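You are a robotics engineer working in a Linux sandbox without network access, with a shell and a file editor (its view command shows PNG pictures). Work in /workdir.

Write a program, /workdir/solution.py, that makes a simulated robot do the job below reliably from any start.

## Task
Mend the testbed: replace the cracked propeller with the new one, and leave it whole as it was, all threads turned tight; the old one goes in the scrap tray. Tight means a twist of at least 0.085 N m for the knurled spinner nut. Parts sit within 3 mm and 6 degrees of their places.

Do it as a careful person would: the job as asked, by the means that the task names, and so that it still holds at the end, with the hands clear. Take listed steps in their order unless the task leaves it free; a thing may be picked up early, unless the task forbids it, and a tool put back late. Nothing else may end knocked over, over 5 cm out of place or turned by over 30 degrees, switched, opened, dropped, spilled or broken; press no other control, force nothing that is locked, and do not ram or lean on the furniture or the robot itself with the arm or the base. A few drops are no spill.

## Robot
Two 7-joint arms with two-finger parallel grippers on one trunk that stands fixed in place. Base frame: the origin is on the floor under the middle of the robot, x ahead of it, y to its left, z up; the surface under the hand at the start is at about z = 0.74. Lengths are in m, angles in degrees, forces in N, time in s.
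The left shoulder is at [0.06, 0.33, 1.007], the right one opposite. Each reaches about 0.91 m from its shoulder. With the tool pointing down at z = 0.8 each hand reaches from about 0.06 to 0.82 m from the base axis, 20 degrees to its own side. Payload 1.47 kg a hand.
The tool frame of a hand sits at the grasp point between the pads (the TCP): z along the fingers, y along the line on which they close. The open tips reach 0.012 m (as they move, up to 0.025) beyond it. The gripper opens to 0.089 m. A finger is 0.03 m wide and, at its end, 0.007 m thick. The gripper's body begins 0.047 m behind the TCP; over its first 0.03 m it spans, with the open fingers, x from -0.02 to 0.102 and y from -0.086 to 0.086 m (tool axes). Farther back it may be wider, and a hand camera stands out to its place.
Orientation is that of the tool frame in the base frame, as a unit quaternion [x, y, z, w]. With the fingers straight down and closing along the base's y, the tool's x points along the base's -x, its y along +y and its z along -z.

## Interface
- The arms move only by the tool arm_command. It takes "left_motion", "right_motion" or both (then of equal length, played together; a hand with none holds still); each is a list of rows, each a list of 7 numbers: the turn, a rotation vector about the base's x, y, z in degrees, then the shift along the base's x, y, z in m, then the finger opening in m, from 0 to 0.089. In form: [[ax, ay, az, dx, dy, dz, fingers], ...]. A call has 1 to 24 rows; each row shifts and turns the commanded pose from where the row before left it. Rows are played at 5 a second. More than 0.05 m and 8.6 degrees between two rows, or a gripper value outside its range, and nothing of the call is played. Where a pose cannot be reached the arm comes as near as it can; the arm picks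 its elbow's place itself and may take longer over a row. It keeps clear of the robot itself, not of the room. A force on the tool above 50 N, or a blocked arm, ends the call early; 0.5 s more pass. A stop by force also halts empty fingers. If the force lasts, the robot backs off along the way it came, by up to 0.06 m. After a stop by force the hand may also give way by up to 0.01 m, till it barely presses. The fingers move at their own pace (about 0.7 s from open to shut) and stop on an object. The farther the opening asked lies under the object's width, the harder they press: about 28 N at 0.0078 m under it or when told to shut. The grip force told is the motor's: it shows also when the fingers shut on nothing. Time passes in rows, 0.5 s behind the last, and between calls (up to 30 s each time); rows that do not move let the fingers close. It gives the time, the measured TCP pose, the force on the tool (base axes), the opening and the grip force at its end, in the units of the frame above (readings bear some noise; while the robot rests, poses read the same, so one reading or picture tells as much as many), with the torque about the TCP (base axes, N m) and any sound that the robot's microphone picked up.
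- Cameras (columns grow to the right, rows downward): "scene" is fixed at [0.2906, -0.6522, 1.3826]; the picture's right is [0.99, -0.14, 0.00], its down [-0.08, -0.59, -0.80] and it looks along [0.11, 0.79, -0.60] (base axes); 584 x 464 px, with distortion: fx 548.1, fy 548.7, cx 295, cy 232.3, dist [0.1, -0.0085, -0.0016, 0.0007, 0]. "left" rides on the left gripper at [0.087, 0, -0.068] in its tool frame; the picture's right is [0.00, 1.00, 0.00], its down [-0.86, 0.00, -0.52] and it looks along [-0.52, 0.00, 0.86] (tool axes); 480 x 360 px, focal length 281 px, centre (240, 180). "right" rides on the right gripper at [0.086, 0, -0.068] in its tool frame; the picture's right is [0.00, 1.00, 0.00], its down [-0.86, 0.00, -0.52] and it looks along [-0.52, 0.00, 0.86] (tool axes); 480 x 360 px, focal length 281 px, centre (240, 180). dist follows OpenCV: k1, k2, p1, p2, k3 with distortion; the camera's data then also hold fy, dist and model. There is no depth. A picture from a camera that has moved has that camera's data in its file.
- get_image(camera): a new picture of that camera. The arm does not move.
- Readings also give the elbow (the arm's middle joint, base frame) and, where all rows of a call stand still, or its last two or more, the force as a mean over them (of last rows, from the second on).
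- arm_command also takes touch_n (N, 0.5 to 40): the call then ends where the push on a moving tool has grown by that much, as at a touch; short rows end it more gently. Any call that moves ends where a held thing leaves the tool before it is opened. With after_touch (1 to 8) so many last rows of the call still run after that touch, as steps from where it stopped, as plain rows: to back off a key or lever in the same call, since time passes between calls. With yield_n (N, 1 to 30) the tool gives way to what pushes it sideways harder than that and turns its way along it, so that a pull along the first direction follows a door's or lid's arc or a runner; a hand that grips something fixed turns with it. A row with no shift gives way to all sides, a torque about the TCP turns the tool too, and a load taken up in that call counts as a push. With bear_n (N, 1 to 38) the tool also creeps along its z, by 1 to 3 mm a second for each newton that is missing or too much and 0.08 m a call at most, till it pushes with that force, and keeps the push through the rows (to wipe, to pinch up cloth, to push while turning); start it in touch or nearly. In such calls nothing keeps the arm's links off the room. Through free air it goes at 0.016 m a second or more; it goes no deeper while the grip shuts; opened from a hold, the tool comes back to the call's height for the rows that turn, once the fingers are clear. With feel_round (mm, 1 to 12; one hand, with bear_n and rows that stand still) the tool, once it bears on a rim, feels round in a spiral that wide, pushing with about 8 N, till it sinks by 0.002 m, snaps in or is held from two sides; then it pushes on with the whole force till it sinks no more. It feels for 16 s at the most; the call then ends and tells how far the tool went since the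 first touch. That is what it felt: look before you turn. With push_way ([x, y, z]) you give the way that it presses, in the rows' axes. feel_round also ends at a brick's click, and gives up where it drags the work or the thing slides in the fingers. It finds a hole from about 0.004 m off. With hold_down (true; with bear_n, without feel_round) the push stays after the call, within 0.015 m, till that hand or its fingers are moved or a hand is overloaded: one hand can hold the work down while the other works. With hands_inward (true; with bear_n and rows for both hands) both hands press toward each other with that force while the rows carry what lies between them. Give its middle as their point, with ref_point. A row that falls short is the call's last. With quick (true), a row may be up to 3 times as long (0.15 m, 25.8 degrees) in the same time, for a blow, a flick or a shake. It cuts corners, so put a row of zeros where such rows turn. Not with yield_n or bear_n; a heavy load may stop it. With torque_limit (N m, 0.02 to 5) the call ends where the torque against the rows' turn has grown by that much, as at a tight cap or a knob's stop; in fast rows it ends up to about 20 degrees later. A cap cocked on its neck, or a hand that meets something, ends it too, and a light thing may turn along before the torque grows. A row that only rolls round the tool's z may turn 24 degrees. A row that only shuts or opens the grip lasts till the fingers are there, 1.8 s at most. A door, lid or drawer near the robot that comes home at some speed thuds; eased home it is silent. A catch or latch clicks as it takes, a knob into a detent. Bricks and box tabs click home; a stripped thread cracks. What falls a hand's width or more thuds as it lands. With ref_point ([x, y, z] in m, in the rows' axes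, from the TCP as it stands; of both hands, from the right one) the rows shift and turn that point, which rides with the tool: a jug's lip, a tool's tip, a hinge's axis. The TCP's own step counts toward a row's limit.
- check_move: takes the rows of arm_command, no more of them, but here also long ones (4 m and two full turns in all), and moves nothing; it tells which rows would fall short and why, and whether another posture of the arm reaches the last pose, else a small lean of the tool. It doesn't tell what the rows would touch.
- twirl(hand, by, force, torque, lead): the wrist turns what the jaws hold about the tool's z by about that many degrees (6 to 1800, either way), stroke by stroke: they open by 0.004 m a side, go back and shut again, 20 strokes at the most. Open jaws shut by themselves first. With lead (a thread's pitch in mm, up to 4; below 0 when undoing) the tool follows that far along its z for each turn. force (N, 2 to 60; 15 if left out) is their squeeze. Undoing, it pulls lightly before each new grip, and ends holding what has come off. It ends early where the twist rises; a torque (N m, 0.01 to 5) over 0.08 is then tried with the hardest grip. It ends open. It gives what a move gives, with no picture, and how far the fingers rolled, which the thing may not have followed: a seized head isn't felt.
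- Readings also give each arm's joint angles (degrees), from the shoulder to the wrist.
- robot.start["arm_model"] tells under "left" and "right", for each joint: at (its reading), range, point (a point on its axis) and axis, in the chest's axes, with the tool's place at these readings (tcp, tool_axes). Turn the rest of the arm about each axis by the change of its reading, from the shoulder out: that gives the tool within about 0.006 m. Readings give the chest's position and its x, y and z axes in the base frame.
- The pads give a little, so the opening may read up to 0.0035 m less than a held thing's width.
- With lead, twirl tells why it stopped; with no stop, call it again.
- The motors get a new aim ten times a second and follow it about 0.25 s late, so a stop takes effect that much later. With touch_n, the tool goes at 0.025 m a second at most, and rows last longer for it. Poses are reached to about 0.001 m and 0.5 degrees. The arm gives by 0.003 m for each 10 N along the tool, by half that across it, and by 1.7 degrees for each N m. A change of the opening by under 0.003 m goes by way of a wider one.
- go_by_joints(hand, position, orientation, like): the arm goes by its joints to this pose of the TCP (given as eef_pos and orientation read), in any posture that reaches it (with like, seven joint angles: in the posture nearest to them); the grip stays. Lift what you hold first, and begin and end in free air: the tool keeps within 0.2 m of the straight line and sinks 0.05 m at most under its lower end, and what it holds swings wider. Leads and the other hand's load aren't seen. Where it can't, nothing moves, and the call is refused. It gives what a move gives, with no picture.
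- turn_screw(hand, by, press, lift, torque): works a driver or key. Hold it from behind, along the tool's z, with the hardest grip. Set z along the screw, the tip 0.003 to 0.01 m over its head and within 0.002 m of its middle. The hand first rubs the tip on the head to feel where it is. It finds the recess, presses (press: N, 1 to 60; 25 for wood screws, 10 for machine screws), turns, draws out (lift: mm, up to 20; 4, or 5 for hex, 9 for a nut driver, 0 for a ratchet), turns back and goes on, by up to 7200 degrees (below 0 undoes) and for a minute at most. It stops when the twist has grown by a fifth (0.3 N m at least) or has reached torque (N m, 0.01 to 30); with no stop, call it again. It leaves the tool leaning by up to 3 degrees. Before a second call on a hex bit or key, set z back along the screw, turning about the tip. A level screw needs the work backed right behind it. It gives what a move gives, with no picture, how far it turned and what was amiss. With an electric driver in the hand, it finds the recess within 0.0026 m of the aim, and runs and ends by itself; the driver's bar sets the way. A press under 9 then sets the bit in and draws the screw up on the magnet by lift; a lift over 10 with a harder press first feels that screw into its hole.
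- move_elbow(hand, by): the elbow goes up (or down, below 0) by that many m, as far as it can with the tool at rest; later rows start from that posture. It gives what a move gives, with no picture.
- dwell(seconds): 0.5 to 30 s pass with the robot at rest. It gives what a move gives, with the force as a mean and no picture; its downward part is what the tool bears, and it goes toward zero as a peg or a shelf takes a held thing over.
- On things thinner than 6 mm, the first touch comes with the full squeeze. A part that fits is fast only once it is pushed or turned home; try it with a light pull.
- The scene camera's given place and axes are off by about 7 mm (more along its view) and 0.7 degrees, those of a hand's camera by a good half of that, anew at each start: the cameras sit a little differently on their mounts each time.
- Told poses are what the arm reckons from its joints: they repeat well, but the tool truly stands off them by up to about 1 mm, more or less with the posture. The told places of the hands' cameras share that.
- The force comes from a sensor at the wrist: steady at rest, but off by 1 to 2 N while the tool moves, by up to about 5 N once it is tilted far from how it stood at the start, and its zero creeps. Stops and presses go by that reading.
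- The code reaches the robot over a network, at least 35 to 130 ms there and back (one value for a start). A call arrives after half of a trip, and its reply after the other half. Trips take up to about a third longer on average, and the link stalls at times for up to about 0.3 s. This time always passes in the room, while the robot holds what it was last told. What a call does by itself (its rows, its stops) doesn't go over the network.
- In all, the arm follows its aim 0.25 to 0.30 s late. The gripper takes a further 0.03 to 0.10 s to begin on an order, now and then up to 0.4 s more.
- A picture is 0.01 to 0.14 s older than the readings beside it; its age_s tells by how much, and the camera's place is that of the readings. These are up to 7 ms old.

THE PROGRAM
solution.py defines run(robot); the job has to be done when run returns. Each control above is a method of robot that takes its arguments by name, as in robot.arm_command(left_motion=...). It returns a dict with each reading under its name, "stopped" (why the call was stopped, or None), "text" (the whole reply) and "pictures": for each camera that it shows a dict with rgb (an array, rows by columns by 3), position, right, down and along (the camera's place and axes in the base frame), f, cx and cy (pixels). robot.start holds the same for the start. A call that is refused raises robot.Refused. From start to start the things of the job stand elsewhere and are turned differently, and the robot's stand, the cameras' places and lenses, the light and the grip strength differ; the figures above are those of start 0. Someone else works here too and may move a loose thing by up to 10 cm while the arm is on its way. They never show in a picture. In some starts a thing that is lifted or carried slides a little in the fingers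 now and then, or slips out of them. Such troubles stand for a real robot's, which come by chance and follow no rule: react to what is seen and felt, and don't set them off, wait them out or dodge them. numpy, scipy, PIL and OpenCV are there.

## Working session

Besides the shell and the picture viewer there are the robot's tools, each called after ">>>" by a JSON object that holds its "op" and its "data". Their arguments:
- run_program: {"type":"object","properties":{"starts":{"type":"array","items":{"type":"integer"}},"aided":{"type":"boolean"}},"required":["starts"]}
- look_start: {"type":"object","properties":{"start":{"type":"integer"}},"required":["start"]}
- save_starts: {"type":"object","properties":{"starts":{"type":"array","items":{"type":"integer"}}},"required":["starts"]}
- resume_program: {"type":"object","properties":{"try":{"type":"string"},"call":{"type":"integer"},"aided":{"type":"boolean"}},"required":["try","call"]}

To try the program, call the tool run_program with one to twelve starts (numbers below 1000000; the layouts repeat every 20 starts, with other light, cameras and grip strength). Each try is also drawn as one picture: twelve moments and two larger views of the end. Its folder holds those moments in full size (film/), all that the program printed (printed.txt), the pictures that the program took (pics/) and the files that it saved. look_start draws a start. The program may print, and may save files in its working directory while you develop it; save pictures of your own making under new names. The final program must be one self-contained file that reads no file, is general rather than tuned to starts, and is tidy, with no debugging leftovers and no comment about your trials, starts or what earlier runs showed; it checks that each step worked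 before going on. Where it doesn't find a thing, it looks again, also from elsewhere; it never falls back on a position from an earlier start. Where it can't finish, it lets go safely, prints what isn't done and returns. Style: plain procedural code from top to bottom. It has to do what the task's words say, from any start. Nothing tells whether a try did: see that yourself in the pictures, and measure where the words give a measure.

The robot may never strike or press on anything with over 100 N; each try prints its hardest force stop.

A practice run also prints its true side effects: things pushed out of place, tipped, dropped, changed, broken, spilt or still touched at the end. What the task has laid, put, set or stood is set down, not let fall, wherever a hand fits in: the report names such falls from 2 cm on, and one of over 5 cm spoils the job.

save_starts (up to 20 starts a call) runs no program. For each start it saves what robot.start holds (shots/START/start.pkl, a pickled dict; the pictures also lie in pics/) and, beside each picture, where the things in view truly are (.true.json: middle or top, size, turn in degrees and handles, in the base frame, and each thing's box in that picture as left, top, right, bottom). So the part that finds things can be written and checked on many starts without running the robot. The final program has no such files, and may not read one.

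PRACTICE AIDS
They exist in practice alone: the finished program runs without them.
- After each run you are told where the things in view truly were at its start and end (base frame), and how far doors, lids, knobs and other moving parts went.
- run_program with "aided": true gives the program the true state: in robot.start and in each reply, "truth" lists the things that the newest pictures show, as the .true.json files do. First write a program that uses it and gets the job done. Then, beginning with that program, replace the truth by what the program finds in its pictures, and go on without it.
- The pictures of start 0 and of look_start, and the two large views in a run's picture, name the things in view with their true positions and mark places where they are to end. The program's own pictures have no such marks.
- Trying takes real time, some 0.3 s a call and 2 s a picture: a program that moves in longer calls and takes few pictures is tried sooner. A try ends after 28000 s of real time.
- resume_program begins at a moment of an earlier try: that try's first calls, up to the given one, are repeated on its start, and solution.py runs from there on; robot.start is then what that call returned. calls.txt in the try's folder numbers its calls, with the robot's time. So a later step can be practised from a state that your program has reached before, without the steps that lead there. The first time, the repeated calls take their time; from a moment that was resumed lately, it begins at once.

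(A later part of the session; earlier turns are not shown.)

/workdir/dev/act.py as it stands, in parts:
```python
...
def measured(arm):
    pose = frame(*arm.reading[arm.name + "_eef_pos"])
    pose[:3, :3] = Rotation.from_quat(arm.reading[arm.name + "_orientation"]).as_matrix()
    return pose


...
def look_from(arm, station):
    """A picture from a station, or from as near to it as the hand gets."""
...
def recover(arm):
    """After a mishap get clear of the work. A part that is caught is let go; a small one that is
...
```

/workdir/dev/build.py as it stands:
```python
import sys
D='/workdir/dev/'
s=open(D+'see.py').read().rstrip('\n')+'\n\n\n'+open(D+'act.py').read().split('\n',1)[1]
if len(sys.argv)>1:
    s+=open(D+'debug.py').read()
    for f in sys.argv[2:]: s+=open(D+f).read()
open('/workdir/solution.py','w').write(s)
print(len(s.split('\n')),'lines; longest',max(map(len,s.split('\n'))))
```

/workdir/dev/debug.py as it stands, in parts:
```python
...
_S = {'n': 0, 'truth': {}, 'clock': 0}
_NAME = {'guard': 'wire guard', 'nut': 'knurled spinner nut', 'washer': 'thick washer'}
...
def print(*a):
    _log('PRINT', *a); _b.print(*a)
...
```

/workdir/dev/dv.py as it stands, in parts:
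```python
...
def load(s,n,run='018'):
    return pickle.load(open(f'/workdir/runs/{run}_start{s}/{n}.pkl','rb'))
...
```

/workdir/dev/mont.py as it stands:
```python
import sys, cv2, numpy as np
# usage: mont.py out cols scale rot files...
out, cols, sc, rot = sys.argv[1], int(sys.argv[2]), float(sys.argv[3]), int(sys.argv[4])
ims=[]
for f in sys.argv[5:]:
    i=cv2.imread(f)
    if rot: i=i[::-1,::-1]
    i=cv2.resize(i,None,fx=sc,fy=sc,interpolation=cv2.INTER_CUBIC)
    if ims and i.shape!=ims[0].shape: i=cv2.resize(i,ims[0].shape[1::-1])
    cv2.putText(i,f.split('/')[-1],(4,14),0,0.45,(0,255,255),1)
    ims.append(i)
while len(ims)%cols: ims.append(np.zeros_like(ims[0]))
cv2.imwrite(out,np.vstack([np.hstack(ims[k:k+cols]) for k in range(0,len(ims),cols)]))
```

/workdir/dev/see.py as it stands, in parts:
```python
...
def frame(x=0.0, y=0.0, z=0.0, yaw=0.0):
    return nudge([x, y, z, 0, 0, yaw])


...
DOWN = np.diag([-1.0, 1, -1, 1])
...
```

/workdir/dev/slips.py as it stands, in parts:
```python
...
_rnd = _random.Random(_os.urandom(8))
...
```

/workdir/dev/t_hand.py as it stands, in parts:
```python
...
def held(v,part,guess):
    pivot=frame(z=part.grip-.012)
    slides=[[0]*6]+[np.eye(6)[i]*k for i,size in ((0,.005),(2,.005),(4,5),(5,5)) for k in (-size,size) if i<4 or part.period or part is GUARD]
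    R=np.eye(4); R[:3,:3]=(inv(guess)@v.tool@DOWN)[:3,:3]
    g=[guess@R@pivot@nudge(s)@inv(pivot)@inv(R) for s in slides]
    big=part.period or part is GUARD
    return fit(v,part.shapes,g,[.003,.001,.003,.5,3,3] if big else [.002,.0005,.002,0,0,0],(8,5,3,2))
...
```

```bash
cd /workdir/runs; echo == 14; awk '$1>395 && $1<620' 025_start14/out.txt | cut -c1-200; echo == 11; awk '$1>585 && $1<640' 025_start11/out.txt | cut -c1-200; echo == 17 nut;  awk '$1>280 && $1<440' 025_start17/out.txt | cut -c1-200
```

```text
== 14
 398.1 #149 free_spots left  
 400.1 DROP washer at [-34.7   8.  104.2]
 401.8 PRINT Mishap: the washer has slipped out
 401.8 #152 recover left
 408.8 #155 grasp left washer
 414.4    axis v160 (0.4121 0.1012 0.7400 y-0.1 t0.0) q 0.55
 414.4    find v160 washer (0.3691 0.1228 0.7500 y0.0 t0.0) err [-0.9  0.8  0. ] y0.0 TRUE [0.37, 0.122, 0.754] y-14.0 t180 q 0.98 0.4s
 414.4 LANDED washer [-42.1  20.8  14. ] yaw -14.0 tilt 180
 414.4    way yaw 165 room -2 off 0
 425.2    find v165 washer None q 0.00 0.4s
 425.2 #165 search left washer 
 431.8    find v169 washer (0.3693 0.1232 0.7500 y0.0 t0.0) err [-0.7  1.2  0. ] y0.0 TRUE [0.37, 0.122, 0.754] y-14.0 t180 q 0.97 0.8s
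 443.0    find v174 washer None q 0.00 0.7s
 443.0 #174 search left washer 
 451.6    find v178 washer (0.3686 0.1222 0.7500 y0.0 t0.0) err [-1.4  0.2  0. ] y0.0 TRUE [0.37, 0.122, 0.754] y-14.0 t180 q 0.94 0.9s
 464.8    find v183 washer None q 0.00 0.5s
 464.8 #183 search left washer 
 473.2    find v187 washer (0.3674 0.1224 0.7500 y0.0 t0.0) err [-2.6  0.4  0. ] y0.0 TRUE [0.37, 0.122, 0.754] y-14.0 t180 q 0.95 0.8s
 473.2    way yaw 150 room -2 off 0
 485.9    find v192 washer None q 0.00 0.4s
 485.9 #192 search left washer 
 491.7    find v196 washer (0.3680 0.1222 0.7500 y0.0 t0.0) err [-2.   0.2  0. ] y0.0 TRUE [0.37, 0.122, 0.754] y-14.0 t180 q 0.98 0.7s
 491.7    way yaw 165 room -2 off 0
 501.8    find v201 washer None q 0.00 0.5s
 501.8 PRINT Mishap: the washer could not be made out
 501.8 #201 recover left
 509.6 #204 grasp left washer
 517.9    axis v209 (0.4120 0.1012 0.7400 y-0.0 t0.0) q 0.55
 517.9    find v209 washer (0.3691 0.1227 0.7500 y0.0 t0.0) err [-0.9  0.7  0. ] y0.0 TRUE [0.37, 0.122, 0.754] y-14.0 t180 q 0.98 0.6s
 517.9    way yaw 15 room -5 off 8
 527.8    #212 arm_command [0.3766, 0.1243, 0.8238] w 0.0317 F [-1.1, 0.7, 2.5] ['stopped in row 22 (left hand): touch'] 
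 527.8 PRINT Mishap: the left hand met something on its way
 527.8 #212 recover left
 535.0 #215 grasp left washer
 535.0    way yaw 165 room -2 off 0
 547.2    find v220 washer None q 0.00 0.6s
 547.2 #220 search left washer 
 554.0    find v224 washer (0.3683 0.1227 0.7500 y0.0 t0.0) err [-1.7  0.7  0. ] y0.0 TRUE [0.37, 0.122, 0.754] y-14.0 t180 q 0.96 0.7s
 565.1    find v229 washer None q 0.00 0.5s
 565.1 #229 search left washer 
 571.7    find v233 washer (0.3692 0.1230 0.7500 y0.0 t0.0) err [-0.8  1.   0. ] y0.0 TRUE [0.37, 0.122, 0.754] y-14.0 t180 q 0.97 0.8s
 583.0    find v238 washer None q 0.00 0.5s
 583.0 #238 search left washer 
 591.5    find v242 washer (0.3684 0.1220 0.7500 y0.0 t0.0) err [-1.6  0.   0. ] y0.0 TRUE [0.37, 0.122, 0.754] y-14.0 t180 q 0.94 0.8s
 604.5    find v247 washer None q 0.00 0.7s
 604.5 #247 search left washer 
 613.1    find v251 washer (0.3680 0.1222 0.7500 y0.0 t0.0) err [-2.   0.2  0. ] y0.0 TRUE [0.37, 0.122, 0.754] y-14.0 t180 q 0.94 0.9s
== 11
 585.6    find v283 nut (0.3698 0.0994 0.7400 y90.0 t0.0) err [-0.2  0.4  0. ] y0.0 q 0.88 0.1s
 590.2    hand v287 nut d [ 0.   0.  -0.1] [-0. -0. -0.] q 0.70 (0.3698 0.0992 0.7398 y90.0 t0.1) err [-0.2  0.2 -0.2] y0.0
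 595.6    #290 arm_command [0.3693, 0.0997, 0.8593] w 0.02 F [-0.1, -0.5, -0.3] ['heard: thud, thud'] 
 595.6 DROP nut at [-143.5   49.3   91.8]
 597.3 PRINT Mishap: the nut has slipped out
 597.3 #291 recover left
 604.4 #294 screw_on left
 604.4 #294 insert left nut
 604.4 #294 grasp left nut
 604.4 #294 search left nut 
 607.9    find v298 nut None q 0.00 0.3s
 612.0    find v301 nut None q 0.00 0.2s
 615.8    find v304 nut None q 0.00 0.2s
 619.4    find v307 nut None q 0.00 0.2s
 626.3    find v311 nut None q 0.00 0.3s
 631.4    find v314 nut None q 0.00 0.2s
 631.4 PRINT Mishap: the nut was not found
 631.4 #314 recover left
 635.1 #316 screw_on left
 635.1 #316 insert left nut
 635.1 #316 grasp left nut
 635.1 #316 search left nut 
 639.7    find v319 nut None q 0.00 0.3s
== 17 nut
 282.0 #79 free_spots left  
 283.6 DROP nut at [-31.1   8.5  81.1]
 285.3 PRINT Mishap: the nut has slipped out
 285.3 #81 recover left
 292.2 #84 grasp left nut
 292.2 #84 search left nut 
 297.5    find v088 nut (0.4801 0.1591 0.7500 y0.0 t0.0) err [0.1 0.1 0. ] y0.0 q 0.81 0.4s
 297.5 LANDED nut [-32.5   8.7  21. ] yaw 138.0 tilt 0
 297.5    way yaw 180 room -1 off 0
 308.8    find v093 nut None q 0.00 0.2s
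 308.8 #93 search left nut 
 315.6    find v097 nut (0.4801 0.1592 0.7500 y0.0 t0.0) err [0.1 0.2 0. ] y0.0 q 0.77 0.6s
 327.1    find v102 nut None q 0.00 0.2s
 327.1 #102 search left nut 
 333.9    find v106 nut None q 0.00 0.3s
 338.0    find v109 nut (0.4807 0.1586 0.7500 y0.0 t0.0) err [ 0.7 -0.4  0. ] y0.0 q 0.69 0.4s
 350.9    find v114 nut None q 0.00 0.2s
 350.9 #114 search left nut 
 359.3    find v118 nut (0.4801 0.1584 0.7500 y0.0 t0.0) err [ 0.1 -0.6  0. ] y0.0 q 0.72 0.5s
 372.3    find v123 nut None q 0.00 0.1s
 372.3 #123 search left nut 
 380.8    find v127 nut (0.4804 0.1590 0.7500 y0.0 t0.0) err [0.4 0.  0. ] y0.0 q 0.89 0.4s
 393.9    find v132 nut None q 0.00 0.1s
 393.9 #132 search left nut 
 398.9    find v136 nut (0.4792 0.1580 0.7500 y0.0 t0.0) err [-0.8 -1.   0. ] y0.0 q 0.78 0.4s
 408.5    find v141 nut None q 0.00 0.1s
 408.5 PRINT Mishap: the nut could not be made out
 408.5 #141 recover left
 415.6 #144 grasp left nut
 415.6 #144 search left nut 
 421.7    find v148 nut (0.4800 0.1591 0.7500 y0.0 t0.0) err [-0.   0.1  0. ] y0.0 q 0.78 0.3s
 421.7    way yaw 15 room 2 off 8
 432.7    find v153 nut (0.4809 0.1583 0.7500 y0.0 t0.0) err [ 0.9 -0.7  0. ] y0.0 q 0.70 0.1s
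 432.7    way yaw 15 room 1 off 8
 437.4    hand v157 nut d [ 0.  0. -0.] [0. 0. 0.] q 0.42 (0.4805 0.1582 0.7498 y15.0 t0.2) err [ 0.5 -0.8 -0.2] y0.0
```

```bash
cd /workdir; python3 dev/mont.py m.png 3 1.2 0 runs/025_start17/v347.png runs/025_start17/v093.png runs/025_start14/v165.png runs/025_start14/v160.png runs/025_start10/v114.png runs/025_start10/v118.png
```

```text
(no output)
```

View /workdir/m.png

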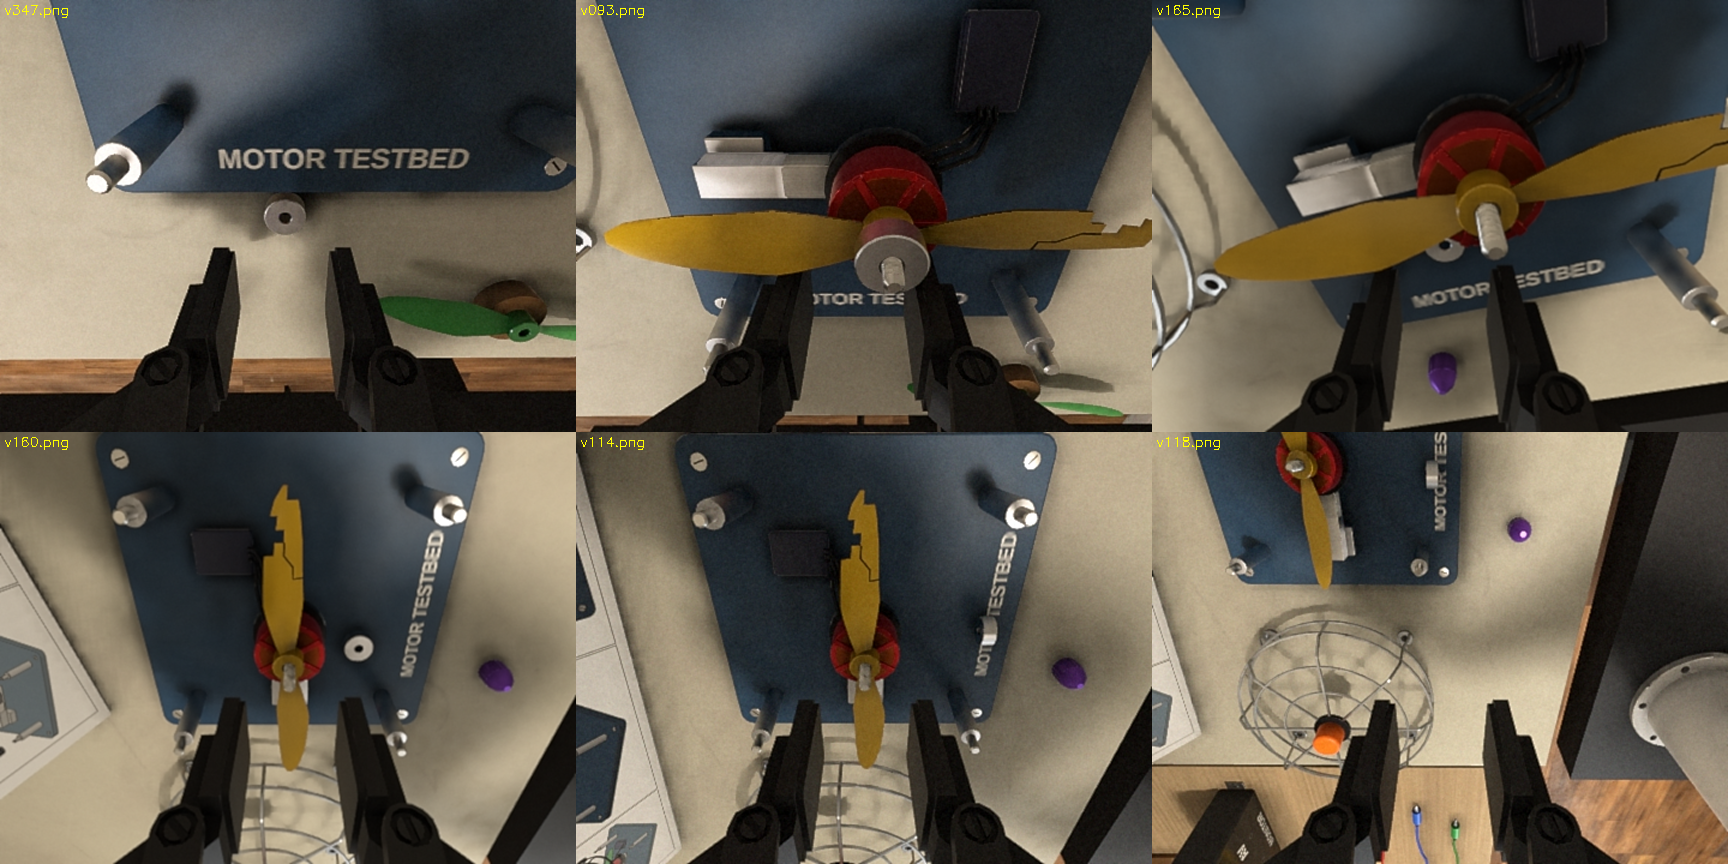

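```bash
cd /workdir/dev
cat t_lie.py; python3 - <<'E'
import pickle
d=pickle.load(open('/workdir/runs/025_start17/v347.pkl','rb'))
for k in ('wire guard','thick washer','new propeller'): print(d['truth'][k])
E
```

```text
from tw import *
import act
from act import *
def L(run,n):
    d=pickle.load(open(f'/workdir/runs/{run}/{n}.pkl','rb')); v=make_view(d['pic'],d['correction']); v.tool=d['tool']; v.d=d; v.p=d['pic']; return v
def A(v): return SimpleNamespace(scene=SimpleNamespace(bed=v.d['bed'],blades=-90,places={}),side=1,held=None,tries=0)
if __name__=='__main__':
  for run,n in [('019_start4','v068'),('019_start4','v072'),('019_start4','v077'),('019_start4','v086'),('019_start2','v069'),('019_start2','v216'),('019_start0','v193'),('019_start17','v104')]:
    v=L(run,n); a=A(v); t=time.time(); P=act.find(a,v,NUT,at_height(v.tool@DOWN,TABLE),.3)
    T=v.d['truth']['knurled spinner nut']
    print(n,T['centre'],T['tilt'],'->',(P@frame(z=.011))[:3,3]*1000,P[:3,2],'%.2f'%agreement(v,NUT.shapes,P),'%.1fs'%(time.time()-t), 'approach',heading(approach(a,NUT,P)),approach(a,NUT,P)[:3,3]*1000)
    P2,q=refine_small(a,v,NUT,P); print('     again',(P2@frame(z=.011))[:3,3]*1000,P2[:3,2],q)
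{'name': 'wire guard', 'centre': [0.533, 0.365, 0.781], 'size': [0.188, 0.188, 0.082], 'yaw': -90.0, 'tilt': 0, 'foot_top_z': [0.74, 0.822]}
{'name': 'thick washer', 'centre': [0.405, 0.173, 0.744], 'size': [0.018, 0.018, 0.008], 'yaw': -89.0, 'tilt': 0, 'foot_top_z': [0.74, 0.748]}
{'name': 'new propeller', 'centre': [0.346, 0.055, 0.756], 'size': [0.152, 0.021, 0.009], 'yaw': -103.0, 'tilt': 0, 'foot_top_z': [0.752, 0.761]}
```

```bash
cd /workdir/dev; cat > drop_big.py <<'E'

# stop after the first forced drop of a large part, and take pictures of how it lies
class _Done(BaseException): pass
_call3 = call
_S['carry'] = 0
def call(arm, control, **kw):
    key = arm.name + '_motion'
    if control == 'arm_command' and arm.held and arm.held.name == _PART and 'touch_n' not in kw and 'bear_n' not in kw:
        if 'at' not in _S: _S['at'] = _rnd.uniform(*_SPAN)
        rows = kw[key]
        for k, r in enumerate(rows):
            _S['carry'] += norm(r[3:5])
            if _S['carry'] > _S['at']:
                loose = r[:6] + [arm.held.width + 0.003]
                _call3(arm, control, **{key: rows[:min(k, 22)] + [loose, loose]})
                m = measured(arm)
                print('DROP', arm.held.name, 'at', (inv(arm.scene.bed) @ m @ arm.hold)[:3, 3] * 1000)
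                part, arm.held = arm.held, None
                recover(arm)
                t = _S['truth']
                for yaw in (90, 20, 200):
                    look_from(arm, frame(*m[:2, 3], 0.97, arm.side * yaw) @ frame(x=-0.03) @ DOWN)
                t = _S['truth'][_NAME.get(part.name, part.name)]
                print('LANDED', (np.array(t['centre']) - arm.scene.bed[:3, 3]) * 1000, 'yaw', t['yaw'], 'tilt', t['tilt'], _S['view'])
                raise _Done()
    return _call3(arm, control, **kw)
_run3 = run
def run(robot):
    try: _run3(robot)
    except _Done: pass
E
cat > args.py <<'E'
_LEFT = {}; _RATE = {}; _PART = 'guard'; _SPAN = (0.0, 0.17)
E
python3 build.py debug slips.py drop_big.py args.py
```

```text
1114 lines; longest 309
```

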